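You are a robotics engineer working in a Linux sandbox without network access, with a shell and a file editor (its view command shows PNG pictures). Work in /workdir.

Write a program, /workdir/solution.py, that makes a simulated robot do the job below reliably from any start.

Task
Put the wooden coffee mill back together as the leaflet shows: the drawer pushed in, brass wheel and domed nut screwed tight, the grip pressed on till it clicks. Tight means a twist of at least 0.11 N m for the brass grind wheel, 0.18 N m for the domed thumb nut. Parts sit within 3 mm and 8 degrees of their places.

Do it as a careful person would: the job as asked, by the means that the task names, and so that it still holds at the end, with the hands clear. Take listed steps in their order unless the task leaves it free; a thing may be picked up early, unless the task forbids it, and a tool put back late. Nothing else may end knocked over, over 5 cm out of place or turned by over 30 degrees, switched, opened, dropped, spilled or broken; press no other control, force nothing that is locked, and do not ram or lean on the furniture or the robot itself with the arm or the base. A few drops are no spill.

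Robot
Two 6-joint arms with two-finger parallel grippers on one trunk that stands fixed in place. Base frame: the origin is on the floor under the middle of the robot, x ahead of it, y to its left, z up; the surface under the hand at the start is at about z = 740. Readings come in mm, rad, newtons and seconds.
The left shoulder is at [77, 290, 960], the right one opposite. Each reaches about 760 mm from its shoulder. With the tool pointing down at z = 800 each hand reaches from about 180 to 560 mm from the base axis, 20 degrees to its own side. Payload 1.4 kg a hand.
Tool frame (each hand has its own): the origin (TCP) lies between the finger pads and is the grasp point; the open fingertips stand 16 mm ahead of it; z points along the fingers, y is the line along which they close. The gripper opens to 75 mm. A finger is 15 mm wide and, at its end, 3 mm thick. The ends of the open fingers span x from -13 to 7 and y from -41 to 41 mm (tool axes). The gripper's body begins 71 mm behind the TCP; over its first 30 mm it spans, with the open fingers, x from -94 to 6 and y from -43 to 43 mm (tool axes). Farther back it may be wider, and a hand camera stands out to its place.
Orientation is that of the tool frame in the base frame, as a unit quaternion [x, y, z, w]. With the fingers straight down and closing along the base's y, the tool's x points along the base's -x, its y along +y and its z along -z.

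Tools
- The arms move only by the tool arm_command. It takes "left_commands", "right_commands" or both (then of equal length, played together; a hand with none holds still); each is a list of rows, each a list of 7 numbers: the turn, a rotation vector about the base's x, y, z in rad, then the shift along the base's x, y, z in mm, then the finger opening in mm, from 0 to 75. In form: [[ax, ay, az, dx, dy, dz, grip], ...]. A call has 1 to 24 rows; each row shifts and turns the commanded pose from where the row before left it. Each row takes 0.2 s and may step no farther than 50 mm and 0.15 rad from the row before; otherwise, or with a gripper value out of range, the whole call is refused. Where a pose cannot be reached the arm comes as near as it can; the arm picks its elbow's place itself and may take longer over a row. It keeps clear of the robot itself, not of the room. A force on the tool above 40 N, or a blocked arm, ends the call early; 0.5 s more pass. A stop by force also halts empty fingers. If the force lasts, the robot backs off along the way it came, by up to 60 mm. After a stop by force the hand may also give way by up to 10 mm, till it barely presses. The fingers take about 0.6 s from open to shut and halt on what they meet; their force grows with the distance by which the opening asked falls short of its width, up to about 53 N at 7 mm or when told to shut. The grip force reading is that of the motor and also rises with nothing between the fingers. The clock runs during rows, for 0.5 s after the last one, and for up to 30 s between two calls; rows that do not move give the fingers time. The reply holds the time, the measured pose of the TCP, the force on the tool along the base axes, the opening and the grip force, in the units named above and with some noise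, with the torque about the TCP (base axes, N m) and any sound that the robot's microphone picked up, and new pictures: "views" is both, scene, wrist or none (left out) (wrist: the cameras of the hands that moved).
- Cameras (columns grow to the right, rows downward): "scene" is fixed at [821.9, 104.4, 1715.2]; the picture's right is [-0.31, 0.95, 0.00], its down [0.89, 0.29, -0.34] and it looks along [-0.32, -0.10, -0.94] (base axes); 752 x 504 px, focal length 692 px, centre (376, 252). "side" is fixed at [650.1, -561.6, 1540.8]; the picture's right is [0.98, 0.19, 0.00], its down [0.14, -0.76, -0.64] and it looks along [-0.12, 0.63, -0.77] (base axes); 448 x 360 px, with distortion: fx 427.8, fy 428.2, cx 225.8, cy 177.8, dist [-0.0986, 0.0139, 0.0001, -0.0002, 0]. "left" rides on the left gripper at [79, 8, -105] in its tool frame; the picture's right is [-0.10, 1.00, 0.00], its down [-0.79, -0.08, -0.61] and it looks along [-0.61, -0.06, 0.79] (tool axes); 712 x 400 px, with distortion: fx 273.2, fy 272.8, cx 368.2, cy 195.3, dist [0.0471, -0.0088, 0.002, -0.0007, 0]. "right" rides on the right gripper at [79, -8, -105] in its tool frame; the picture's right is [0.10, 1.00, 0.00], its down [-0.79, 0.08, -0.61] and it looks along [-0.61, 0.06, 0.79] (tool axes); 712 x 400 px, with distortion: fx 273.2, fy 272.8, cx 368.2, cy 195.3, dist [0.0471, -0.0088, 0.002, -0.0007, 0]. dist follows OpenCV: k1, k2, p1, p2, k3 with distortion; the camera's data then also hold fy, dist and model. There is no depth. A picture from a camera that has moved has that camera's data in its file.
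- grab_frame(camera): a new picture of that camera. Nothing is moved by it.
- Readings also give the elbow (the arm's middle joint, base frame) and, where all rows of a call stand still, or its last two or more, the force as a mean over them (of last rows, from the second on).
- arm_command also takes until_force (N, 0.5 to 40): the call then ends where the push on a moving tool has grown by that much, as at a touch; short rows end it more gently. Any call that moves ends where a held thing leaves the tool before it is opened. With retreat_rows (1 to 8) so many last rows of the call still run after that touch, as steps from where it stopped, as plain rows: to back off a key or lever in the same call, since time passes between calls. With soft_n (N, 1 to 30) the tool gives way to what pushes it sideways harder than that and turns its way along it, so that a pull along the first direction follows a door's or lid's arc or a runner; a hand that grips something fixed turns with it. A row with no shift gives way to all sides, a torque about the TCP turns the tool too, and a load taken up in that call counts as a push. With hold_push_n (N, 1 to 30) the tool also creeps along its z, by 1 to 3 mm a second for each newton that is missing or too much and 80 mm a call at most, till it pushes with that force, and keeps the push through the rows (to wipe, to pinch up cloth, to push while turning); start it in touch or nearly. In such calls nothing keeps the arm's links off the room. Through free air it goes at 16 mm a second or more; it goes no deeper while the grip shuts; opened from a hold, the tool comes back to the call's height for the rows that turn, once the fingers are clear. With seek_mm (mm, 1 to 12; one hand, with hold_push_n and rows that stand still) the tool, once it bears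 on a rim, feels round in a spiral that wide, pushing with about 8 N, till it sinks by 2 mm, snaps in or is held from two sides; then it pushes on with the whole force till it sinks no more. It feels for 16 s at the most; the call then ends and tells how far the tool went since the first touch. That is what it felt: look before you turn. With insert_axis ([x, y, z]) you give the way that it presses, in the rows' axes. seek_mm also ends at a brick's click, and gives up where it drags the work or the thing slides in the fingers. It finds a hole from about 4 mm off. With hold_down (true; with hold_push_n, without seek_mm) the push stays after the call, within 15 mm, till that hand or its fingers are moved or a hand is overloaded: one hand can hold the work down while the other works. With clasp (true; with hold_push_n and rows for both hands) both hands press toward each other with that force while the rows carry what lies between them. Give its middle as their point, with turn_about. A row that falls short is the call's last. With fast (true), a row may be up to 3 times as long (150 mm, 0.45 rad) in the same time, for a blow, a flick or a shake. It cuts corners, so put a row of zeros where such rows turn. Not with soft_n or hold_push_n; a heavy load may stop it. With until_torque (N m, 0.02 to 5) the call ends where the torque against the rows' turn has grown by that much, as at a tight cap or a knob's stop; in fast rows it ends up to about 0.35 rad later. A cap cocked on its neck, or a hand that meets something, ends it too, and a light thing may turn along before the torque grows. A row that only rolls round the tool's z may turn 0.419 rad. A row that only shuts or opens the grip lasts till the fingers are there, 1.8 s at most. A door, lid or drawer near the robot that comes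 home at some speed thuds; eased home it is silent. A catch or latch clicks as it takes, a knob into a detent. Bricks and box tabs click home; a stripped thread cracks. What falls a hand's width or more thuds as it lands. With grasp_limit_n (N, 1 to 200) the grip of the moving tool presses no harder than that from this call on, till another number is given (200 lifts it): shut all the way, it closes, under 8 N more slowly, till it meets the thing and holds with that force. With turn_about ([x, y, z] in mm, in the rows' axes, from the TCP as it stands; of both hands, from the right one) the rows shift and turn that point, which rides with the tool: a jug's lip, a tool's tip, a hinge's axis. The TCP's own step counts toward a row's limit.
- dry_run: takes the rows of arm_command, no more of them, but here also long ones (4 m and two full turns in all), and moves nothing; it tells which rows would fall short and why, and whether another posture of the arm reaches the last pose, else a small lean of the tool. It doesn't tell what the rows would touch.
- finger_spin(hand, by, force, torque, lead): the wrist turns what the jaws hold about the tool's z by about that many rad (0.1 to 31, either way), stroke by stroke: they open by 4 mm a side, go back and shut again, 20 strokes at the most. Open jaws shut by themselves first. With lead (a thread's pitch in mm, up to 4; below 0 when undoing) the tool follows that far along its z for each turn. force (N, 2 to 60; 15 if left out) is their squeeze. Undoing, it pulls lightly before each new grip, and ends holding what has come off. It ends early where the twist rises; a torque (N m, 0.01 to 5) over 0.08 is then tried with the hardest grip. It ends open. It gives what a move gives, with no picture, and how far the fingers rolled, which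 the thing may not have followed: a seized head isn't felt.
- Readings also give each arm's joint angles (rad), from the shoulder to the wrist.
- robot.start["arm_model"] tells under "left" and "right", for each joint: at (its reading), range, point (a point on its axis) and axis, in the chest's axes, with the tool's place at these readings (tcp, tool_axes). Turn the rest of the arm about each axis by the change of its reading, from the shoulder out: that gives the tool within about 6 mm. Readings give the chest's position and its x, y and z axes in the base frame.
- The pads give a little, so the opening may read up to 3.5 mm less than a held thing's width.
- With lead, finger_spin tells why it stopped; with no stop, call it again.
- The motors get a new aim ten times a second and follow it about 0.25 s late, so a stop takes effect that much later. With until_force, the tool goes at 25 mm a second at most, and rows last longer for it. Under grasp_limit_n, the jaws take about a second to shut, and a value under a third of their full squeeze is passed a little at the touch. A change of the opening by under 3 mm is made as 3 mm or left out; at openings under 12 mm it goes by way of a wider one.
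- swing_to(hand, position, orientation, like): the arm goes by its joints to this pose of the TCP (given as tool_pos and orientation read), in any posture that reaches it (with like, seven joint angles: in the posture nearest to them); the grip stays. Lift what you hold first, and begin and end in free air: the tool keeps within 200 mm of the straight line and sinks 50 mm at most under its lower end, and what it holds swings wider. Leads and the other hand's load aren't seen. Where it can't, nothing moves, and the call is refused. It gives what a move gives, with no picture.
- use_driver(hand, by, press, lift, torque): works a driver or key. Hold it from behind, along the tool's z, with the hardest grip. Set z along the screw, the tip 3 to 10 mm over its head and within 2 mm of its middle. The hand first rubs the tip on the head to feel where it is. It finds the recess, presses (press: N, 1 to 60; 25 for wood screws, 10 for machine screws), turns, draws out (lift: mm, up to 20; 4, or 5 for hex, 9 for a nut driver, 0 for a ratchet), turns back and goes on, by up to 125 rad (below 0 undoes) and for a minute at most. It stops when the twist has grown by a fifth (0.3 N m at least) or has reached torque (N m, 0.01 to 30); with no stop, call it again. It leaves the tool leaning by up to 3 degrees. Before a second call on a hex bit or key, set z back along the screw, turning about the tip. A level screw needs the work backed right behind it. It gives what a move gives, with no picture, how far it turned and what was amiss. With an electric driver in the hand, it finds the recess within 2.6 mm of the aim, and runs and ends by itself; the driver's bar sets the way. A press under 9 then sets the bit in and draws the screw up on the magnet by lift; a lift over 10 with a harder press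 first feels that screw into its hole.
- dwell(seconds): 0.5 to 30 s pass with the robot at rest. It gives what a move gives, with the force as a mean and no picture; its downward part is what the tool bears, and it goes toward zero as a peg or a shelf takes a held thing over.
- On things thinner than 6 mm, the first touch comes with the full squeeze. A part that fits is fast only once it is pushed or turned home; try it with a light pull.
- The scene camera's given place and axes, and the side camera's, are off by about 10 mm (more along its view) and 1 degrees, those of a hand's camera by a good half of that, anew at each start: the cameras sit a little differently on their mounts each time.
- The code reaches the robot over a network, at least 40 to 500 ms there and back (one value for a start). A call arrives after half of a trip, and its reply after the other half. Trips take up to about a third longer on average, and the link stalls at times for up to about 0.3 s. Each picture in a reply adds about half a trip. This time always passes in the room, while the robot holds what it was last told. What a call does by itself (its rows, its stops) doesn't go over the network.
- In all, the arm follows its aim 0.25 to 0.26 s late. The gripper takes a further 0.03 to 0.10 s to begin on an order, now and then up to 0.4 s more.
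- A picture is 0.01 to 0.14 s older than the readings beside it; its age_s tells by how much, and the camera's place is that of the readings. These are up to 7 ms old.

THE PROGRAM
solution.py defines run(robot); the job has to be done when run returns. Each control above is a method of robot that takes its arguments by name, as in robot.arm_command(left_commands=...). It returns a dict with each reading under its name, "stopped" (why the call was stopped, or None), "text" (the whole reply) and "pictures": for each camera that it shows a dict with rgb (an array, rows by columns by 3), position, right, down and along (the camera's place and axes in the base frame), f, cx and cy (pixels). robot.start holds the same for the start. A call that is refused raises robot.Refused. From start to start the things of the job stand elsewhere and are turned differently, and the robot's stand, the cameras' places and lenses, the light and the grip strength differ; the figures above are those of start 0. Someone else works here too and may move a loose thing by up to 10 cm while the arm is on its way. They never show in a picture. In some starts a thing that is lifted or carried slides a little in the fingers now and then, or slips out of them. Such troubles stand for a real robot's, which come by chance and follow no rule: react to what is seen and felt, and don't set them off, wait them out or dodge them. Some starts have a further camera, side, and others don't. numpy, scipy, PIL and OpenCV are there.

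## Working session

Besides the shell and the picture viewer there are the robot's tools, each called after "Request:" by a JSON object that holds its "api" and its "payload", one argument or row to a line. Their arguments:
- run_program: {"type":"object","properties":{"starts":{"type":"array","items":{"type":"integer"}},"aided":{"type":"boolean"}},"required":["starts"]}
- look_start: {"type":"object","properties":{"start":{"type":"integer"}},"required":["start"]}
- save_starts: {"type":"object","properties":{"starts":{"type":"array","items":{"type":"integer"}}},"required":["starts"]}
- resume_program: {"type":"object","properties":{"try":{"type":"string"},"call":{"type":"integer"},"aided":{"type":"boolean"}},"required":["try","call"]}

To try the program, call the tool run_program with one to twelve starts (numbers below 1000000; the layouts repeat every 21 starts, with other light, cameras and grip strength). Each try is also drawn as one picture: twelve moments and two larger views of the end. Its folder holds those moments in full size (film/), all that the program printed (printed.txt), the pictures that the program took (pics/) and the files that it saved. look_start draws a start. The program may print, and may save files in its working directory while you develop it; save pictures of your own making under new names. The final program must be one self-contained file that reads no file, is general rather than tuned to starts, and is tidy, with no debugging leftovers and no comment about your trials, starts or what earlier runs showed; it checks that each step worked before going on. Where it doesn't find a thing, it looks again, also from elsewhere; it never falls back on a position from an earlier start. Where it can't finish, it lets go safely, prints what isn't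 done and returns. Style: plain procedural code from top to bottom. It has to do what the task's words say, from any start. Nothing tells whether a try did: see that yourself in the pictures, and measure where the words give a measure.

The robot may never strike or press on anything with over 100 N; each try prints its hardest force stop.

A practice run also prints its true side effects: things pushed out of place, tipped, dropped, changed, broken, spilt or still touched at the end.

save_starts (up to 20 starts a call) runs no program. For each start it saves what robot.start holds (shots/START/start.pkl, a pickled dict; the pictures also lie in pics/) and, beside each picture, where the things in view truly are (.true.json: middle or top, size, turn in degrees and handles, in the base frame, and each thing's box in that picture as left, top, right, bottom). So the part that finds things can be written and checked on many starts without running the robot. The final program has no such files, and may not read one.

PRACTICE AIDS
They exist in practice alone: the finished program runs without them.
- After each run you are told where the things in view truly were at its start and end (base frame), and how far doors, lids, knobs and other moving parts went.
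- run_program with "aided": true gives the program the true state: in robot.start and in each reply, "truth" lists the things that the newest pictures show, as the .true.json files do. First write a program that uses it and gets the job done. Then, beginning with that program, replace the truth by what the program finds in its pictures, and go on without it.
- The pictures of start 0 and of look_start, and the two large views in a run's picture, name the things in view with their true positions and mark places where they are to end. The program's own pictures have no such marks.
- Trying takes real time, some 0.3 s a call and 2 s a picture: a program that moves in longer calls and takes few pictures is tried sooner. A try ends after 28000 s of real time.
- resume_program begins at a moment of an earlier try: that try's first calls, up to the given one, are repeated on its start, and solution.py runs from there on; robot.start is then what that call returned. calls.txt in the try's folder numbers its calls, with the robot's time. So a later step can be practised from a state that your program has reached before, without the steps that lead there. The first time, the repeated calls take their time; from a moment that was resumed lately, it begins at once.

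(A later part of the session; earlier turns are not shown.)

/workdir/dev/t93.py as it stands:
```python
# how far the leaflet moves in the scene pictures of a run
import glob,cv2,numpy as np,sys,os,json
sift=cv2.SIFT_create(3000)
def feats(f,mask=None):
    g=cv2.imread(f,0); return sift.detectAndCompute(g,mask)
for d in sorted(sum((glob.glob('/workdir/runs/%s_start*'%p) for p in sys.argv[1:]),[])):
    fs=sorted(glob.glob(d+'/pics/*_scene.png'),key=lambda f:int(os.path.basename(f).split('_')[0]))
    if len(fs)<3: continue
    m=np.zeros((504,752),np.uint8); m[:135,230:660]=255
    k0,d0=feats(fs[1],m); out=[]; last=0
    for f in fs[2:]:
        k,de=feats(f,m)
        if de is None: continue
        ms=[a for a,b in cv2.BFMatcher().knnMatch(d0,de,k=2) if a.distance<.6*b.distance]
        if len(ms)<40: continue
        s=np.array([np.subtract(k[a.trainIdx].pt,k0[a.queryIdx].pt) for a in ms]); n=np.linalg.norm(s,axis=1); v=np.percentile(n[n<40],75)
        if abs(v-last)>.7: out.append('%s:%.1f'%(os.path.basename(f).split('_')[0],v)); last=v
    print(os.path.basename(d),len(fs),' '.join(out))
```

Request:
{"api": "run_program", "payload": {
  "starts": [252,253,256,258,260,261,262,263,265,266]
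}}

```text
start 252: the simulator could not run this start; take another

start 253: the program ran to its end; ended at 1537 s after 614 calls; force stops 0; side effects: none; picture: runs/086_start253/film.png
truly, at the start (base frame, mm): table mill box middle [524.0, -15.0, 835.0], turned 87.0 degrees; cone burr middle [518.0, -150.0, 753.0], turned 118.0 degrees; ring burr middle [438.0, -157.0, 750.0], turned 74.0 degrees; white sleeve middle [528.0, -219.0, 751.0], turned 88.0 degrees; green hopper middle [437.0, -252.0, 764.0], turned 90.0 degrees; red lock ring middle [446.0, 145.0, 744.0], turned 80.0 degrees; black crank middle [547.0, 153.0, 751.0], turned 66.0 degrees; grounds tray middle [655.0, -159.0, 759.0], turned 21.0 degrees; brass grind wheel middle [458.0, 93.0, 746.0], turned 105.0 degrees; domed thumb nut middle [679.0, 117.0, 751.0], turned 68.0 degrees; wooden crank grip middle [734.0, 121.0, 759.0], turned 99.0 degrees; leaflet middle [269.0, 2.0, 873.0], turned 88.0 degrees; leaflet middle [261.0, -620.0, 873.0], turned 90.0 degrees; blue clock rim middle [490.0, -415.0, 749.0], turned 90.0 degrees; tide clock case middle [515.0, -620.0, 760.0], turned 90.0 degrees
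truly, at the end (base frame, mm): table mill box middle [524.0, -12.0, 835.0], turned 85.0 degrees; cone burr middle [524.0, -12.0, 838.0], turned 134.0 degrees; ring burr middle [524.0, -12.0, 835.0], turned 105.0 degrees; white sleeve middle [524.0, -12.0, 862.0], turned 124.0 degrees; green hopper middle [524.0, -12.0, 855.0], turned 85.0 degrees; red lock ring middle [524.0, -13.0, 897.0], turned 82.0 degrees; black crank middle [525.0, 26.0, 912.0], turned 87.0 degrees; grounds tray middle [544.0, -15.0, 773.0], turned 85.0 degrees; brass grind wheel middle [524.0, -12.0, 887.0], turned 160.0 degrees; domed thumb nut middle [524.0, -12.0, 928.0], turned 62.0 degrees; wooden crank grip middle [528.0, 66.0, 927.0], turned 97.0 degrees; blue clock rim middle [490.0, -415.0, 749.0], turned 90.0 degrees; leaflet middle [261.0, -620.0, 873.0], turned 90.0 degrees; red clock hand middle [633.0, -393.0, 746.0], turned 160.0 degrees; tide clock case middle [515.0, -620.0, 760.0], turned 90.0 degrees; clock cell middle [644.0, -485.0, 755.0], turned 90.0 degrees

start 256: the program ran to its end; ended at 1681 s after 605 calls; force stops 0; side effects: none; picture: runs/086_start256/film.png
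truly, at the start (base frame, mm): table mill box middle [464.0, 9.0, 835.0], turned 95.0 degrees; cone burr middle [641.0, 3.0, 753.0], turned 61.0 degrees; ring burr middle [456.0, -99.0, 750.0], turned 87.0 degrees; white sleeve middle [534.0, -237.0, 751.0], turned 67.0 degrees; green hopper middle [452.0, -217.0, 764.0], turned 91.0 degrees; red lock ring middle [482.0, 209.0, 744.0], turned 79.0 degrees; black crank middle [538.0, 175.0, 751.0], turned 91.0 degrees; grounds tray middle [707.0, -144.0, 759.0], turned 22.0 degrees; brass grind wheel middle [452.0, 121.0, 746.0], turned 123.0 degrees; domed thumb nut middle [607.0, 90.0, 751.0], turned 126.0 degrees; wooden crank grip middle [724.0, 163.0, 759.0], turned 91.0 degrees; leaflet middle [267.0, -3.0, 873.0], turned 90.0 degrees; leaflet middle [261.0, -620.0, 873.0], turned 90.0 degrees; blue clock rim middle [490.0, -415.0, 749.0], turned 90.0 degrees; tide clock case middle [515.0, -620.0, 760.0], turned 90.0 degrees; clock cell middle [644.0, -485.0, 755.0], turned 90.0 degrees
truly, at the end (base frame, mm): table mill box middle [461.0, 9.0, 835.0], turned 91.0 degrees; cone burr middle [461.0, 9.0, 838.0], turned 77.0 degrees; ring burr middle [461.0, 9.0, 835.0], turned 68.0 degrees; white sleeve middle [461.0, 9.0, 862.0], turned 116.0 degrees; green hopper middle [461.0, 9.0, 855.0], turned 92.0 degrees; red lock ring middle [461.0, 8.0, 897.0], turned 62.0 degrees; black crank middle [459.0, 47.0, 912.0], turned 92.0 degrees; grounds tray middle [482.0, 9.0, 773.0], turned 91.0 degrees; brass grind wheel middle [461.0, 9.0, 887.0], turned 168.0 degrees; domed thumb nut middle [461.0, 9.0, 928.0], turned 116.0 degrees; wooden crank grip middle [458.0, 87.0, 928.0], turned 72.0 degrees; blue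 clock rim middle [490.0, -415.0, 749.0], turned 90.0 degrees; leaflet middle [261.0, -620.0, 873.0], turned 90.0 degrees; tide clock case middle [515.0, -620.0, 760.0], turned 90.0 degrees; red clock hand middle [633.0, -393.0, 746.0], turned 160.0 degrees; clock cell middle [644.0, -485.0, 755.0], turned 90.0 degrees

start 258: the program ran to its end; ended at 1578 s after 611 calls; force stops 0; side effects: none; picture: runs/086_start258/film.png
truly, at the start (base frame, mm): table mill box middle [461.0, -7.0, 835.0], turned 98.0 degrees; cone burr middle [646.0, -55.0, 753.0], turned 68.0 degrees; ring burr middle [422.0, -164.0, 750.0], turned 85.0 degrees; white sleeve middle [519.0, -127.0, 751.0], turned 76.0 degrees; green hopper middle [454.0, -255.0, 764.0], turned 80.0 degrees; red lock ring middle [439.0, 229.0, 744.0], turned 94.0 degrees; black crank middle [550.0, 141.0, 751.0], turned 56.0 degrees; grounds tray middle [647.0, -232.0, 759.0], turned 39.0 degrees; brass grind wheel middle [453.0, 137.0, 746.0], turned 73.0 degrees; domed thumb nut middle [603.0, 62.0, 751.0], turned 64.0 degrees; wooden crank grip middle [627.0, 218.0, 759.0], turned 115.0 degrees; leaflet middle [275.0, -13.0, 873.0], turned 89.0 degrees; deck board middle [380.0, 730.0, 747.0], turned 180.0 degrees; blue clock rim middle [490.0, -415.0, 749.0], turned 90.0 degrees
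truly, at the end (base frame, mm): table mill box middle [460.0, -9.0, 835.0], turned 95.0 degrees; cone burr middle [460.0, -9.0, 838.0], turned 62.0 degrees; ring burr middle [460.0, -9.0, 835.0], turned 86.0 degrees; white sleeve middle [460.0, -9.0, 862.0], turned 92.0 degrees; green hopper middle [460.0, -9.0, 855.0], turned 96.0 degrees; red lock ring middle [459.0, -9.0, 897.0], turned 62.0 degrees; black crank middle [455.0, 29.0, 912.0], turned 95.0 degrees; grounds tray middle [480.0, -8.0, 773.0], turned 95.0 degrees; brass grind wheel middle [460.0, -9.0, 887.0], turned 102.0 degrees; domed thumb nut middle [460.0, -9.0, 928.0], turned 30.0 degrees; wooden crank grip middle [452.0, 68.0, 927.0], turned 95.0 degrees; blue clock rim middle [490.0, -415.0, 749.0], turned 90.0 degrees; leaflet middle [261.0, -620.0, 873.0], turned 90.0 degrees; red clock hand middle [633.0, -393.0, 746.0], turned 160.0 degrees; tide clock case middle [515.0, -620.0, 760.0], turned 90.0 degrees; clock cell middle [644.0, -485.0, 755.0], turned 90.0 degrees

start 260: the simulator could not run this start; take another

start 261: the simulator could not run this start; take another

start 262: the program ran to its end; ended at 1670 s after 650 calls; force stops 0; side effects: none; picture: runs/086_start262/film.png
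truly, at the start (base frame, mm): table mill box middle [529.0, -2.0, 835.0], turned 101.0 degrees; cone burr middle [494.0, -127.0, 753.0], turned 94.0 degrees; ring burr middle [435.0, -148.0, 750.0], turned 78.0 degrees; white sleeve middle [557.0, -231.0, 751.0], turned 117.0 degrees; green hopper middle [444.0, -238.0, 764.0], turned 93.0 degrees; red lock ring middle [449.0, 195.0, 744.0], turned 72.0 degrees; black crank middle [531.0, 158.0, 751.0], turned 63.0 degrees; grounds tray middle [714.0, -161.0, 759.0], turned -15.0 degrees; brass grind wheel middle [426.0, 119.0, 746.0], turned 105.0 degrees; domed thumb nut middle [642.0, 97.0, 751.0], turned 60.0 degrees; wooden crank grip middle [513.0, 285.0, 759.0], turned 72.0 degrees; leaflet middle [286.0, -4.0, 873.0], turned 90.0 degrees; leaflet middle [261.0, -620.0, 873.0], turned 90.0 degrees; blue clock rim middle [490.0, -415.0, 749.0], turned 90.0 degrees; tide clock case middle [515.0, -620.0, 760.0], turned 90.0 degrees; clock cell middle [644.0, -485.0, 755.0], turned 90.0 degrees
truly, at the end (base frame, mm): table mill box middle [530.0, -5.0, 835.0], turned 100.0 degrees; cone burr middle [530.0, -5.0, 838.0], turned 89.0 degrees; ring burr middle [530.0, -5.0, 835.0], turned 118.0 degrees; white sleeve middle [530.0, -5.0, 862.0], turned 120.0 degrees; green hopper middle [530.0, -5.0, 855.0], turned 101.0 degrees; red lock ring middle [530.0, -6.0, 897.0], turned 49.0 degrees; black crank middle [523.0, 32.0, 912.0], turned 100.0 degrees; grounds tray middle [551.0, -1.0, 773.0], turned 101.0 degrees; brass grind wheel middle [530.0, -5.0, 887.0], turned 162.0 degrees; domed thumb nut middle [530.0, -5.0, 928.0], turned 52.0 degrees; wooden crank grip middle [515.0, 72.0, 927.0], turned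 52.0 degrees; blue clock rim middle [490.0, -415.0, 749.0], turned 90.0 degrees; leaflet middle [261.0, -620.0, 873.0], turned 90.0 degrees; red clock hand middle [634.0, -393.0, 746.0], turned 160.0 degrees; clock cell middle [644.0, -485.0, 755.0], turned 90.0 degrees; tide clock case middle [515.0, -620.0, 760.0], turned 90.0 degrees

start 263: the program ran to its end; ended at 1648 s after 661 calls; force stops 0; side effects: none; picture: runs/086_start263/film.png
truly, at the start (base frame, mm): table mill box middle [465.0, -23.0, 835.0], turned 92.0 degrees; cone burr middle [505.0, -138.0, 753.0], turned 68.0 degrees; ring burr middle [427.0, -175.0, 750.0], turned 81.0 degrees; white sleeve middle [517.0, -215.0, 751.0], turned 93.0 degrees; green hopper middle [449.0, -265.0, 764.0], turned 90.0 degrees; red lock ring middle [477.0, 229.0, 744.0], turned 105.0 degrees; black crank middle [570.0, 153.0, 751.0], turned 89.0 degrees; grounds tray middle [638.0, -147.0, 759.0], turned 14.0 degrees; brass grind wheel middle [442.0, 122.0, 746.0], turned 120.0 degrees; domed thumb nut middle [571.0, 30.0, 751.0], turned 83.0 degrees; wooden crank grip middle [722.0, 130.0, 759.0], turned 101.0 degrees; leaflet middle [261.0, -620.0, 873.0], turned 90.0 degrees; leaflet middle [282.0, -23.0, 873.0], turned 88.0 degrees; blue clock rim middle [490.0, -415.0, 749.0], turned 90.0 degrees; tide clock case middle [515.0, -620.0, 760.0], turned 90.0 degrees
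truly, at the end (base frame, mm): table mill box middle [479.0, -35.0, 835.0], turned 76.0 degrees; cone burr middle [479.0, -35.0, 838.0], turned 62.0 degrees; ring burr middle [479.0, -35.0, 835.0], turned 27.0 degrees; white sleeve middle [479.0, -34.0, 862.0], turned 93.0 degrees; green hopper middle [479.0, -35.0, 855.0], turned 77.0 degrees; red lock ring middle [478.0, -35.0, 897.0], turned 71.0 degrees; black crank middle [486.0, 3.0, 912.0], turned 78.0 degrees; grounds tray middle [499.0, -40.0, 773.0], turned 75.0 degrees; brass grind wheel middle [479.0, -35.0, 887.0], turned 144.0 degrees; domed thumb nut middle [479.0, -35.0, 928.0], turned 129.0 degrees; wooden crank grip middle [495.0, 42.0, 927.0], turned 77.0 degrees; blue clock rim middle [490.0, -415.0, 749.0], turned 90.0 degrees; leaflet middle [261.0, -620.0, 873.0], turned 90.0 degrees; red clock hand middle [633.0, -393.0, 746.0], turned 160.0 degrees; tide clock case middle [515.0, -620.0, 760.0], turned 90.0 degrees; clock cell middle [644.0, -485.0, 755.0], turned 90.0 degrees
Trying again, as the hopper slipped out of the fingers.
Trying again, as the brass wheel is not where it was.
Trying again, as the fingers do not get to the grip that way.

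start 265: the program ran to its end; ended at 1901 s after 639 calls; force stops 0; side effects: none; picture: runs/086_start265/film.png
truly, at the start (base frame, mm): table mill box middle [451.0, 3.0, 835.0], turned 79.0 degrees; cone burr middle [550.0, -119.0, 753.0], turned 114.0 degrees; ring burr middle [462.0, -121.0, 750.0], turned 72.0 degrees; white sleeve middle [508.0, -208.0, 751.0], turned 72.0 degrees; green hopper middle [418.0, -241.0, 764.0], turned 86.0 degrees; red lock ring middle [482.0, 211.0, 744.0], turned 112.0 degrees; black crank middle [527.0, 186.0, 751.0], turned 90.0 degrees; grounds tray middle [751.0, -80.0, 759.0], turned 13.0 degrees; brass grind wheel middle [400.0, 143.0, 746.0], turned 83.0 degrees; domed thumb nut middle [633.0, 20.0, 751.0], turned 63.0 degrees; wooden crank grip middle [723.0, 72.0, 759.0], turned 104.0 degrees; leaflet middle [261.0, -10.0, 873.0], turned 90.0 degrees; blue clock rim middle [490.0, -415.0, 749.0], turned 90.0 degrees
truly, at the end (base frame, mm): table mill box middle [447.0, -8.0, 835.0], turned 80.0 degrees; cone burr middle [447.0, -8.0, 838.0], turned 173.0 degrees; ring burr middle [447.0, -8.0, 835.0], turned 9.0 degrees; white sleeve middle [447.0, -8.0, 862.0], turned 106.0 degrees; green hopper middle [447.0, -8.0, 855.0], turned 81.0 degrees; red lock ring middle [447.0, -9.0, 897.0], turned 83.0 degrees; black crank middle [453.0, 29.0, 912.0], turned 79.0 degrees; grounds tray middle [467.0, -13.0, 773.0], turned 80.0 degrees; brass grind wheel middle [447.0, -8.0, 887.0], turned 119.0 degrees; domed thumb nut middle [447.0, -8.0, 928.0], turned 80.0 degrees; wooden crank grip middle [461.0, 68.0, 927.0], turned 100.0 degrees; blue clock rim middle [490.0, -415.0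, 749.0], turned 90.0 degrees; leaflet middle [261.0, -620.0, 873.0], turned 90.0 degrees; tide clock case middle [515.0, -620.0, 760.0], turned 90.0 degrees; red clock hand middle [633.0, -393.0, 746.0], turned 160.0 degrees; clock cell middle [644.0, -485.0, 755.0], turned 90.0 degrees

start 266: the program ran to its end; ended at 1576 s after 633 calls; force stops 0; side effects: none; picture: runs/086_start266/film.png
truly, at the start (base frame, mm): table mill box middle [446.0, -6.0, 835.0], turned 83.0 degrees; cone burr middle [639.0, -38.0, 753.0], turned 118.0 degrees; ring burr middle [451.0, -120.0, 750.0], turned 76.0 degrees; white sleeve middle [533.0, -230.0, 751.0], turned 100.0 degrees; green hopper middle [430.0, -224.0, 764.0], turned 71.0 degrees; red lock ring middle [415.0, 237.0, 744.0], turned 113.0 degrees; black crank middle [508.0, 143.0, 751.0], turned 122.0 degrees; grounds tray middle [616.0, -181.0, 759.0], turned -12.0 degrees; brass grind wheel middle [434.0, 129.0, 746.0], turned 116.0 degrees; domed thumb nut middle [562.0, 1.0, 751.0], turned 104.0 degrees; wooden crank grip middle [750.0, 128.0, 759.0], turned 120.0 degrees; leaflet middle [261.0, -10.0, 873.0], turned 90.0 degrees; deck board middle [380.0, 730.0, 747.0], turned 180.0 degrees; blue clock rim middle [490.0, -415.0, 749.0], turned 90.0 degrees
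truly, at the end (base frame, mm): table mill box middle [444.0, -7.0, 835.0], turned 80.0 degrees; cone burr middle [444.0, -7.0, 838.0], turned 141.0 degrees; ring burr middle [444.0, -7.0, 835.0], turned 65.0 degrees; white sleeve middle [444.0, -7.0, 862.0], turned 114.0 degrees; green hopper middle [444.0, -7.0, 855.0], turned 79.0 degrees; red lock ring middle [444.0, -7.0, 897.0], turned 80.0 degrees; black crank middle [450.0, 31.0, 912.0], turned 80.0 degrees; grounds tray middle [464.0, -11.0, 773.0], turned 80.0 degrees; brass grind wheel middle [444.0, -7.0, 887.0], turned 150.0 degrees; domed thumb nut middle [444.0, -7.0, 928.0], turned 152.0 degrees; wooden crank grip middle [457.0, 70.0, 927.0], turned 105.0 degrees; blue clock rim middle [490.0, -415.0, 749.0], turned 90.0 degrees; leaflet middle [261.0, -620.0, 873.0], turned 90.0 degrees; red clock hand middle [633.0, -393.0, 746.0], turned 160.0 degrees; tide clock case middle [515.0, -620.0, 760.0], turned 90.0 degrees; clock cell middle [644.0, -485.0, 755.0], turned 90.0 degrees
```

```bash
cd /workdir/dev; python3 t93.py 086; cmp ../solution.py pure_085.py && echo same; cmp ../solution.py /workdir/runs/086_start263/solution.py && echo same_as_run
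```

```text
086_start253 18 
086_start256 18 
086_start258 18 
086_start262 24 
086_start263 21 
086_start265 18 
086_start266 18 
same
same_as_run
```

View /workdir/runs/086_start263/film.png

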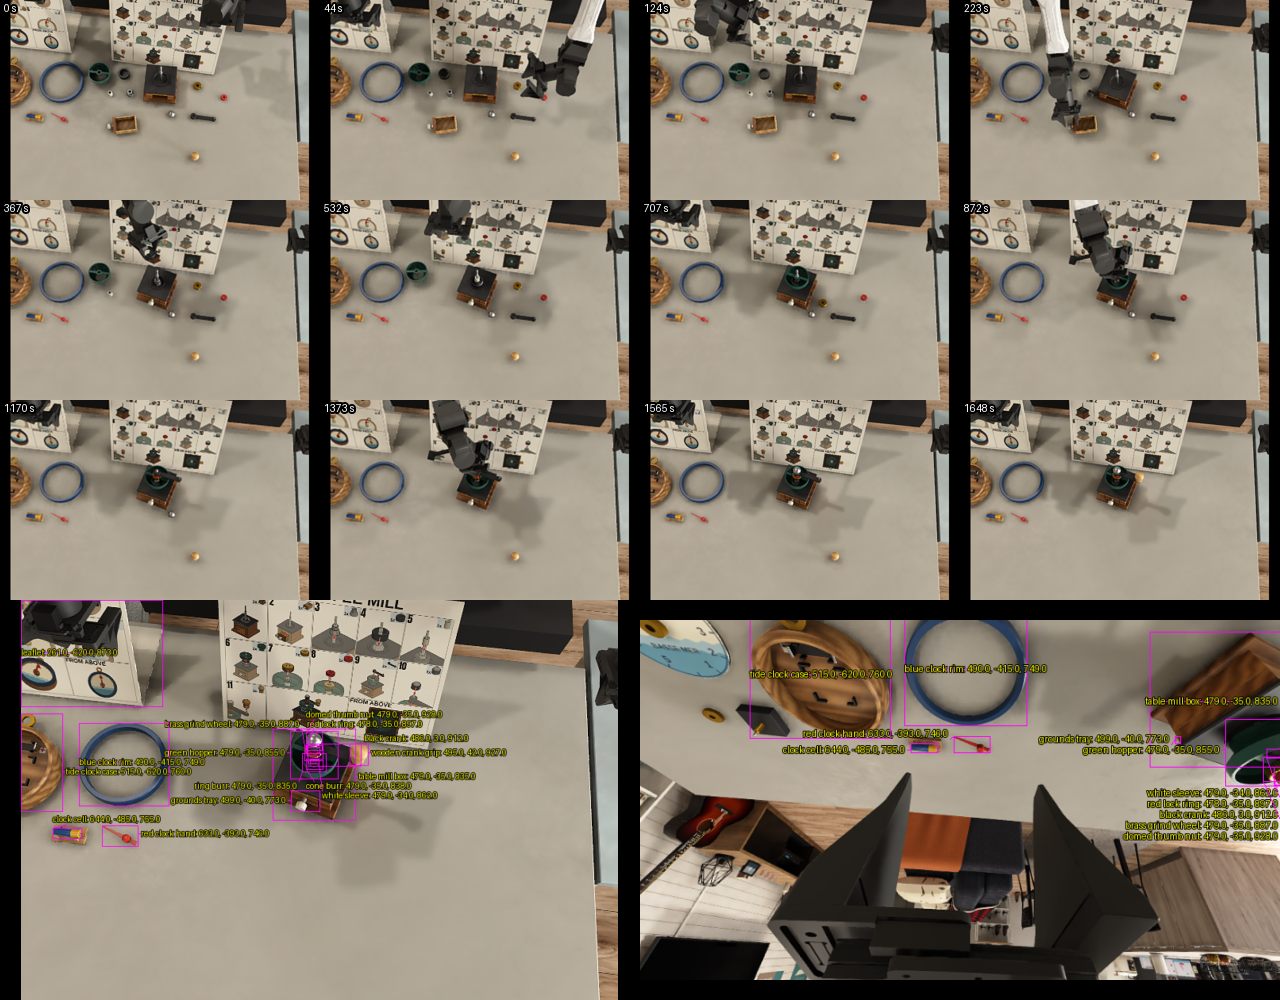

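Request:
{"api": "run_program", "payload": {
  "starts": [267,268,273,281,282,294,302,303]
}}

```text
start 267: the program ran to its end; ended at 1638 s after 610 calls; force stops 0; side effects: none; picture: runs/087_start267/film.png
truly, at the start (base frame, mm): table mill box middle [465.0, -2.0, 835.0], turned 105.0 degrees; cone burr middle [542.0, -165.0, 753.0], turned 119.0 degrees; ring burr middle [423.0, -125.0, 750.0], turned 100.0 degrees; white sleeve middle [563.0, -219.0, 751.0], turned 114.0 degrees; green hopper middle [450.0, -230.0, 764.0], turned 110.0 degrees; red lock ring middle [550.0, 218.0, 744.0], turned 88.0 degrees; black crank middle [573.0, 107.0, 751.0], turned 85.0 degrees; grounds tray middle [633.0, -86.0, 759.0], turned 12.0 degrees; brass grind wheel middle [428.0, 121.0, 746.0], turned 81.0 degrees; domed thumb nut middle [693.0, 26.0, 751.0], turned 108.0 degrees; wooden crank grip middle [491.0, 234.0, 759.0], turned 123.0 degrees; leaflet middle [261.0, -620.0, 873.0], turned 90.0 degrees; leaflet middle [261.0, -10.0, 873.0], turned 90.0 degrees; blue clock rim middle [490.0, -415.0, 749.0], turned 90.0 degrees; tide clock case middle [515.0, -620.0, 760.0], turned 90.0 degrees; clock cell middle [644.0, -485.0, 755.0], turned 90.0 degrees
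truly, at the end (base frame, mm): table mill box middle [464.0, -4.0, 835.0], turned 104.0 degrees; cone burr middle [463.0, -3.0, 838.0], turned 148.0 degrees; ring burr middle [464.0, -4.0, 835.0], turned 84.0 degrees; white sleeve middle [463.0, -4.0, 862.0], turned 117.0 degrees; green hopper middle [464.0, -4.0, 855.0], turned 105.0 degrees; red lock ring middle [464.0, -4.0, 897.0], turned 60.0 degrees; black crank middle [454.0, 33.0, 912.0], turned 105.0 degrees; grounds tray middle [484.0, 1.0, 773.0], turned 104.0 degrees; brass grind wheel middle [464.0, -4.0, 887.0], turned 126.0 degrees; domed thumb nut middle [464.0, -4.0, 928.0], turned 91.0 degrees; wooden crank grip middle [444.0, 72.0, 927.0], turned 102.0 degrees; blue clock rim middle [490.0, -415.0, 749.0], turned 90.0 degrees; leaflet middle [261.0, -620.0, 873.0], turned 90.0 degrees; red clock hand middle [633.0, -393.0, 746.0], turned 160.0 degrees; tide clock case middle [515.0, -620.0, 760.0], turned 90.0 degrees; clock cell middle [644.0, -485.0, 755.0], turned 90.0 degrees

start 268: the program ran to its end; ended at 1494 s after 597 calls; force stops 0; side effects: none; picture: runs/087_start268/film.png
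truly, at the start (base frame, mm): table mill box middle [464.0, 1.0, 835.0], turned 79.0 degrees; cone burr middle [519.0, -112.0, 753.0], turned 83.0 degrees; ring burr middle [442.0, -120.0, 750.0], turned 75.0 degrees; white sleeve middle [571.0, -117.0, 751.0], turned 87.0 degrees; green hopper middle [464.0, -222.0, 764.0], turned 92.0 degrees; red lock ring middle [430.0, 227.0, 744.0], turned 110.0 degrees; black crank middle [542.0, 176.0, 751.0], turned 94.0 degrees; grounds tray middle [718.0, -129.0, 759.0], turned -5.0 degrees; brass grind wheel middle [444.0, 144.0, 746.0], turned 87.0 degrees; domed thumb nut middle [605.0, 92.0, 751.0], turned 76.0 degrees; wooden crank grip middle [533.0, 281.0, 759.0], turned 125.0 degrees; leaflet middle [261.0, -620.0, 873.0], turned 90.0 degrees; leaflet middle [266.0, 1.0, 873.0], turned 89.0 degrees; blue clock rim middle [490.0, -415.0, 749.0], turned 90.0 degrees; tide clock case middle [515.0, -620.0, 760.0], turned 90.0 degrees; clock cell middle [644.0, -485.0, 755.0], turned 90.0 degrees
truly, at the end (base frame, mm): table mill box middle [464.0, 1.0, 835.0], turned 79.0 degrees; cone burr middle [463.0, 0.0, 838.0], turned 103.0 degrees; ring burr middle [464.0, 1.0, 835.0], turned 69.0 degrees; white sleeve middle [463.0, 1.0, 862.0], turned 106.0 degrees; green hopper middle [464.0, 1.0, 855.0], turned 81.0 degrees; red lock ring middle [464.0, 0.0, 897.0], turned 71.0 degrees; black crank middle [469.0, 38.0, 912.0], turned 81.0 degrees; grounds tray middle [484.0, -4.0, 773.0], turned 78.0 degrees; brass grind wheel middle [464.0, 1.0, 887.0], turned 125.0 degrees; domed thumb nut middle [464.0, 1.0, 928.0], turned 64.0 degrees; wooden crank grip middle [475.0, 77.0, 928.0], turned 94.0 degrees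; blue clock rim middle [490.0, -415.0, 749.0], turned 90.0 degrees; leaflet middle [261.0, -620.0, 873.0], turned 90.0 degrees; red clock hand middle [633.0, -393.0, 746.0], turned 160.0 degrees; tide clock case middle [515.0, -620.0, 760.0], turned 90.0 degrees; clock cell middle [644.0, -485.0, 755.0], turned 90.0 degrees
Trying again, as the brass wheel slipped out of the fingers.

start 273: the program ran to its end; ended at 1706 s after 605 calls; force stops 0; side effects: none; picture: runs/087_start273/film.png
truly, at the start (base frame, mm): table mill box middle [503.0, -16.0, 835.0], turned 102.0 degrees; cone burr middle [523.0, -135.0, 753.0], turned 94.0 degrees; ring burr middle [442.0, -133.0, 750.0], turned 84.0 degrees; white sleeve middle [674.0, -105.0, 751.0], turned 97.0 degrees; green hopper middle [447.0, -230.0, 764.0], turned 93.0 degrees; red lock ring middle [395.0, 284.0, 744.0], turned 73.0 degrees; black crank middle [516.0, 160.0, 751.0], turned 61.0 degrees; grounds tray middle [744.0, -86.0, 759.0], turned -12.0 degrees; brass grind wheel middle [427.0, 97.0, 746.0], turned 78.0 degrees; domed thumb nut middle [619.0, -1.0, 751.0], turned 74.0 degrees; wooden crank grip middle [489.0, 257.0, 759.0], turned 98.0 degrees; leaflet middle [271.0, 70.0, 873.0], turned 78.0 degrees; blue clock rim middle [490.0, -415.0, 749.0], turned 90.0 degrees; leaflet middle [261.0, -620.0, 873.0], turned 90.0 degrees; red clock hand middle [634.0, -393.0, 746.0], turned 160.0 degrees
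truly, at the end (base frame, mm): table mill box middle [487.0, -13.0, 835.0], turned 103.0 degrees; cone burr middle [487.0, -14.0, 838.0], turned 102.0 degrees; ring burr middle [487.0, -13.0, 835.0], turned 101.0 degrees; white sleeve middle [487.0, -13.0, 862.0], turned 112.0 degrees; green hopper middle [487.0, -13.0, 855.0], turned 103.0 degrees; red lock ring middle [486.0, -14.0, 897.0], turned 105.0 degrees; black crank middle [478.0, 23.0, 912.0], turned 103.0 degrees; grounds tray middle [507.0, -10.0, 773.0], turned 103.0 degrees; brass grind wheel middle [487.0, -13.0, 887.0], turned 153.0 degrees; domed thumb nut middle [487.0, -13.0, 928.0], turned 78.0 degrees; wooden crank grip middle [469.0, 62.0, 927.0], turned 85.0 degrees; blue clock rim middle [490.0, -415.0, 749.0], turned 90.0 degrees; leaflet middle [261.0, -620.0, 873.0], turned 90.0 degrees; red clock hand middle [634.0, -393.0, 746.0], turned 160.0 degrees; tide clock case middle [515.0, -620.0, 760.0], turned 90.0 degrees; clock cell middle [644.0, -485.0, 755.0], turned 90.0 degrees

start 281: the program ran to its end; ended at 1782 s after 650 calls; force stops 0; side effects: none; picture: runs/087_start281/film.png
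truly, at the start (base frame, mm): table mill box middle [500.0, -17.0, 835.0], turned 100.0 degrees; cone burr middle [529.0, -148.0, 753.0], turned 99.0 degrees; ring burr middle [431.0, -129.0, 750.0], turned 88.0 degrees; white sleeve middle [559.0, -245.0, 751.0], turned 108.0 degrees; green hopper middle [461.0, -234.0, 764.0], turned 81.0 degrees; red lock ring middle [492.0, 211.0, 744.0], turned 86.0 degrees; black crank middle [546.0, 149.0, 751.0], turned 74.0 degrees; grounds tray middle [694.0, -115.0, 759.0], turned -14.0 degrees; brass grind wheel middle [423.0, 137.0, 746.0], turned 83.0 degrees; domed thumb nut middle [655.0, 151.0, 751.0], turned 104.0 degrees; wooden crank grip middle [612.0, 253.0, 759.0], turned 116.0 degrees; leaflet middle [261.0, -620.0, 873.0], turned 90.0 degrees; blue clock rim middle [490.0, -415.0, 749.0], turned 90.0 degrees; deck board middle [380.0, 730.0, 747.0], turned -180.0 degrees; tide clock case middle [515.0, -620.0, 760.0], turned 90.0 degrees; clock cell middle [644.0, -485.0, 755.0], turned 90.0 degrees
truly, at the end (base frame, mm): table mill box middle [496.0, -18.0, 835.0], turned 97.0 degrees; cone burr middle [496.0, -18.0, 838.0], turned 98.0 degrees; ring burr middle [496.0, -18.0, 835.0], turned 66.0 degrees; white sleeve middle [496.0, -19.0, 862.0], turned 125.0 degrees; green hopper middle [496.0, -18.0, 855.0], turned 96.0 degrees; red lock ring middle [497.0, -19.0, 897.0], turned 51.0 degrees; black crank middle [491.0, 19.0, 912.0], turned 97.0 degrees; grounds tray middle [517.0, -17.0, 773.0], turned 97.0 degrees; brass grind wheel middle [496.0, -18.0, 887.0], turned 121.0 degrees; domed thumb nut middle [496.0, -18.0, 928.0], turned 64.0 degrees; wooden crank grip middle [487.0, 59.0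, 927.0], turned 93.0 degrees; blue clock rim middle [490.0, -415.0, 749.0], turned 90.0 degrees; leaflet middle [261.0, -620.0, 873.0], turned 90.0 degrees; tide clock case middle [515.0, -620.0, 760.0], turned 90.0 degrees; red clock hand middle [634.0, -393.0, 746.0], turned 160.0 degrees; clock cell middle [644.0, -485.0, 755.0], turned 90.0 degrees
Trying again, as the lock ring is not where it was.

start 282: the program ran to its end; ended at 1662 s after 612 calls; force stops 0; side effects: none; picture: runs/087_start282/film.png
truly, at the start (base frame, mm): table mill box middle [483.0, -19.0, 835.0], turned 82.0 degrees; cone burr middle [612.0, -36.0, 753.0], turned 112.0 degrees; ring burr middle [439.0, -134.0, 750.0], turned 74.0 degrees; white sleeve middle [565.0, -184.0, 751.0], turned 92.0 degrees; green hopper middle [471.0, -228.0, 764.0], turned 83.0 degrees; red lock ring middle [440.0, 207.0, 744.0], turned 82.0 degrees; black crank middle [504.0, 142.0, 751.0], turned 98.0 degrees; grounds tray middle [644.0, -218.0, 759.0], turned 28.0 degrees; brass grind wheel middle [426.0, 112.0, 746.0], turned 100.0 degrees; domed thumb nut middle [693.0, 45.0, 751.0], turned 114.0 degrees; wooden crank grip middle [567.0, 108.0, 759.0], turned 73.0 degrees; leaflet middle [277.0, -26.0, 873.0], turned 86.0 degrees; blue clock rim middle [490.0, -415.0, 749.0], turned 90.0 degrees
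truly, at the end (base frame, mm): table mill box middle [469.0, -34.0, 835.0], turned 69.0 degrees; cone burr middle [469.0, -35.0, 838.0], turned 114.0 degrees; ring burr middle [469.0, -34.0, 835.0], turned 28.0 degrees; white sleeve middle [469.0, -34.0, 862.0], turned 132.0 degrees; green hopper middle [469.0, -34.0, 855.0], turned 70.0 degrees; red lock ring middle [469.0, -34.0, 897.0], turned 53.0 degrees; black crank middle [482.0, 1.0, 912.0], turned 69.0 degrees; grounds tray middle [488.0, -43.0, 773.0], turned 69.0 degrees; brass grind wheel middle [469.0, -34.0, 887.0], turned 143.0 degrees; domed thumb nut middle [469.0, -34.0, 928.0], turned 112.0 degrees; wooden crank grip middle [497.0, 39.0, 927.0], turned 62.0 degrees; blue clock rim middle [490.0, -415.0, 749.0], turned 90.0 degrees; leaflet middle [261.0, -620.0, 873.0], turned 90.0 degrees; red clock hand middle [633.0, -393.0, 746.0], turned 160.0 degrees; tide clock case middle [515.0, -620.0, 760.0], turned 90.0 degrees; clock cell middle [644.0, -485.0, 755.0], turned 90.0 degrees

start 294: the simulator could not run this start; take another

start 302: the program ran to its end; ended at 1798 s after 709 calls; force stops 0; side effects: none; picture: runs/087_start302/film.png
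truly, at the start (base frame, mm): table mill box middle [500.0, -17.0, 835.0], turned 100.0 degrees; cone burr middle [529.0, -148.0, 753.0], turned 98.0 degrees; ring burr middle [430.0, -129.0, 750.0], turned 88.0 degrees; white sleeve middle [559.0, -245.0, 751.0], turned 108.0 degrees; green hopper middle [461.0, -235.0, 764.0], turned 81.0 degrees; red lock ring middle [492.0, 211.0, 744.0], turned 86.0 degrees; black crank middle [546.0, 149.0, 751.0], turned 74.0 degrees; grounds tray middle [694.0, -115.0, 759.0], turned -14.0 degrees; brass grind wheel middle [423.0, 137.0, 746.0], turned 83.0 degrees; domed thumb nut middle [655.0, 151.0, 751.0], turned 104.0 degrees; wooden crank grip middle [612.0, 253.0, 759.0], turned 116.0 degrees; leaflet middle [261.0, -620.0, 873.0], turned 90.0 degrees; blue clock rim middle [490.0, -415.0, 749.0], turned 90.0 degrees; deck board middle [380.0, 730.0, 747.0], turned 180.0 degrees; tide clock case middle [515.0, -620.0, 760.0], turned 90.0 degrees; clock cell middle [644.0, -485.0, 755.0], turned 90.0 degrees
truly, at the end (base frame, mm): table mill box middle [497.0, -18.0, 835.0], turned 97.0 degrees; cone burr middle [497.0, -19.0, 838.0], turned 101.0 degrees; ring burr middle [497.0, -18.0, 835.0], turned 33.0 degrees; white sleeve middle [497.0, -18.0, 862.0], turned 55.0 degrees; green hopper middle [497.0, -18.0, 855.0], turned 97.0 degrees; red lock ring middle [497.0, -19.0, 897.0], turned 65.0 degrees; black crank middle [492.0, 19.0, 912.0], turned 96.0 degrees; grounds tray middle [517.0, -16.0, 773.0], turned 97.0 degrees; brass grind wheel middle [497.0, -18.0, 887.0], turned 125.0 degrees; domed thumb nut middle [497.0, -18.0, 928.0], turned 94.0 degrees; wooden crank grip middle [488.0, 59.0,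 928.0], turned 94.0 degrees; blue clock rim middle [490.0, -415.0, 749.0], turned 90.0 degrees; leaflet middle [261.0, -620.0, 873.0], turned 90.0 degrees; tide clock case middle [515.0, -620.0, 760.0], turned 90.0 degrees; red clock hand middle [633.0, -393.0, 746.0], turned 160.0 degrees; clock cell middle [644.0, -485.0, 755.0], turned 90.0 degrees
Trying again, as the ring burr slipped out of the fingers.
Trying again, as the fingers have missed the brass wheel.

start 303: the program ran to its end; ended at 1798 s after 650 calls; force stops 0; side effects: none; picture: runs/087_start303/film.png
truly, at the start (base frame, mm): table mill box middle [483.0, -19.0, 835.0], turned 82.0 degrees; cone burr middle [612.0, -36.0, 753.0], turned 112.0 degrees; ring burr middle [439.0, -134.0, 750.0], turned 74.0 degrees; white sleeve middle [565.0, -184.0, 751.0], turned 92.0 degrees; green hopper middle [471.0, -228.0, 764.0], turned 83.0 degrees; red lock ring middle [440.0, 207.0, 744.0], turned 82.0 degrees; black crank middle [504.0, 142.0, 751.0], turned 98.0 degrees; grounds tray middle [644.0, -218.0, 759.0], turned 28.0 degrees; brass grind wheel middle [426.0, 112.0, 746.0], turned 100.0 degrees; domed thumb nut middle [693.0, 45.0, 751.0], turned 114.0 degrees; wooden crank grip middle [567.0, 108.0, 759.0], turned 73.0 degrees; leaflet middle [261.0, -620.0, 873.0], turned 90.0 degrees; blue clock rim middle [490.0, -415.0, 749.0], turned 90.0 degrees; deck board middle [380.0, 730.0, 747.0], turned 180.0 degrees; tide clock case middle [515.0, -620.0, 760.0], turned 90.0 degrees; deck board middle [380.0, 820.0, 747.0], turned 180.0 degrees
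truly, at the end (base frame, mm): table mill box middle [466.0, -20.0, 835.0], turned 82.0 degrees; cone burr middle [466.0, -20.0, 838.0], turned 106.0 degrees; ring burr middle [466.0, -20.0, 835.0], turned 31.0 degrees; white sleeve middle [466.0, -20.0, 862.0], turned 104.0 degrees; green hopper middle [466.0, -20.0, 855.0], turned 83.0 degrees; red lock ring middle [465.0, -20.0, 897.0], turned 57.0 degrees; black crank middle [469.0, 18.0, 912.0], turned 83.0 degrees; grounds tray middle [486.0, -24.0, 773.0], turned 82.0 degrees; brass grind wheel middle [466.0, -20.0, 887.0], turned 146.0 degrees; domed thumb nut middle [466.0, -20.0, 928.0], turned 111.0 degrees; wooden crank grip middle [474.0, 58.0, 927.0], turned 65.0 degrees; blue clock rim middle [490.0, -415.0, 749.0], turned 90.0 degrees; leaflet middle [261.0, -620.0, 873.0], turned 90.0 degrees; red clock hand middle [633.0, -393.0, 746.0], turned 160.0 degrees; tide clock case middle [515.0, -620.0, 760.0], turned 90.0 degrees; clock cell middle [644.0, -485.0, 755.0], turned 90.0 degrees
Trying again, as the sleeve is not where it was.
Trying again, as the fingers do not get to the domed nut that way.
```

```bash
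cd /workdir/dev; python3 t93.py 087; cmp ../solution.py /workdir/runs/087_start303/solution.py && echo same_as_run; cat /workdir/runs/08[567]_*/printed.txt | sort | uniq -c; echo; for k in "slipped" "not where" "missed|do not get|slid off"; do echo "$k: $(grep -lE "$k" /workdir/runs/08[567]_*/printed.txt | wc -l) tries, $(cat /workdir/runs/08[567]_*/printed.txt | grep -cE "$k") times"; done
```

```text
087_start267 18 
087_start268 19 
087_start273 18 480:1.1
087_start281 19 
087_start282 18 
087_start302 20 
087_start303 20 521:0.7
same_as_run
      1 Trying again, as the brass wheel is not where it was.
      1 Trying again, as the brass wheel slipped out of the fingers.
      2 Trying again, as the cone burr is not where it was.
      2 Trying again, as the crank is not where it was.
      1 Trying again, as the drawer is not where it was.
      1 Trying again, as the fingers do not get to the domed nut that way.
      1 Trying again, as the fingers do not get to the grip that way.
      1 Trying again, as the fingers have missed the brass wheel.
      1 Trying again, as the fingers have slid off the domed nut.
      2 Trying again, as the hopper slipped out of the fingers.
      1 Trying again, as the lock ring is not where it was.
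      1 Trying again, as the lock ring slipped out of the fingers.
      2 Trying again, as the ring burr slipped out of the fingers.
      1 Trying again, as the sleeve is not where it was.

slipped: 5 tries, 6 times
not where: 8 tries, 8 times
missed|do not get|slid off: 4 tries, 4 times
```

View /workdir/runs/087_start302/film.png

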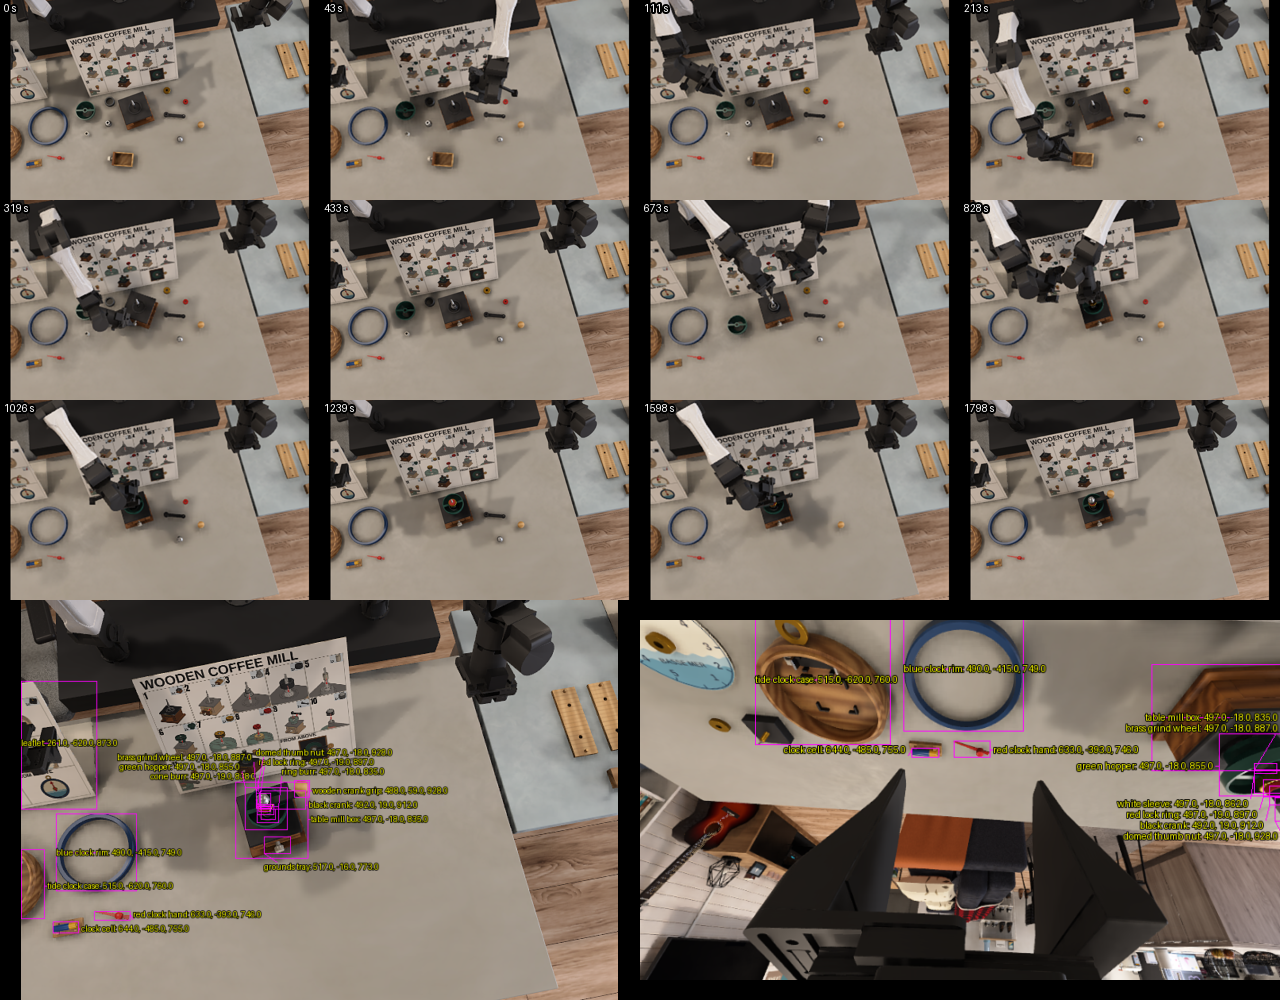

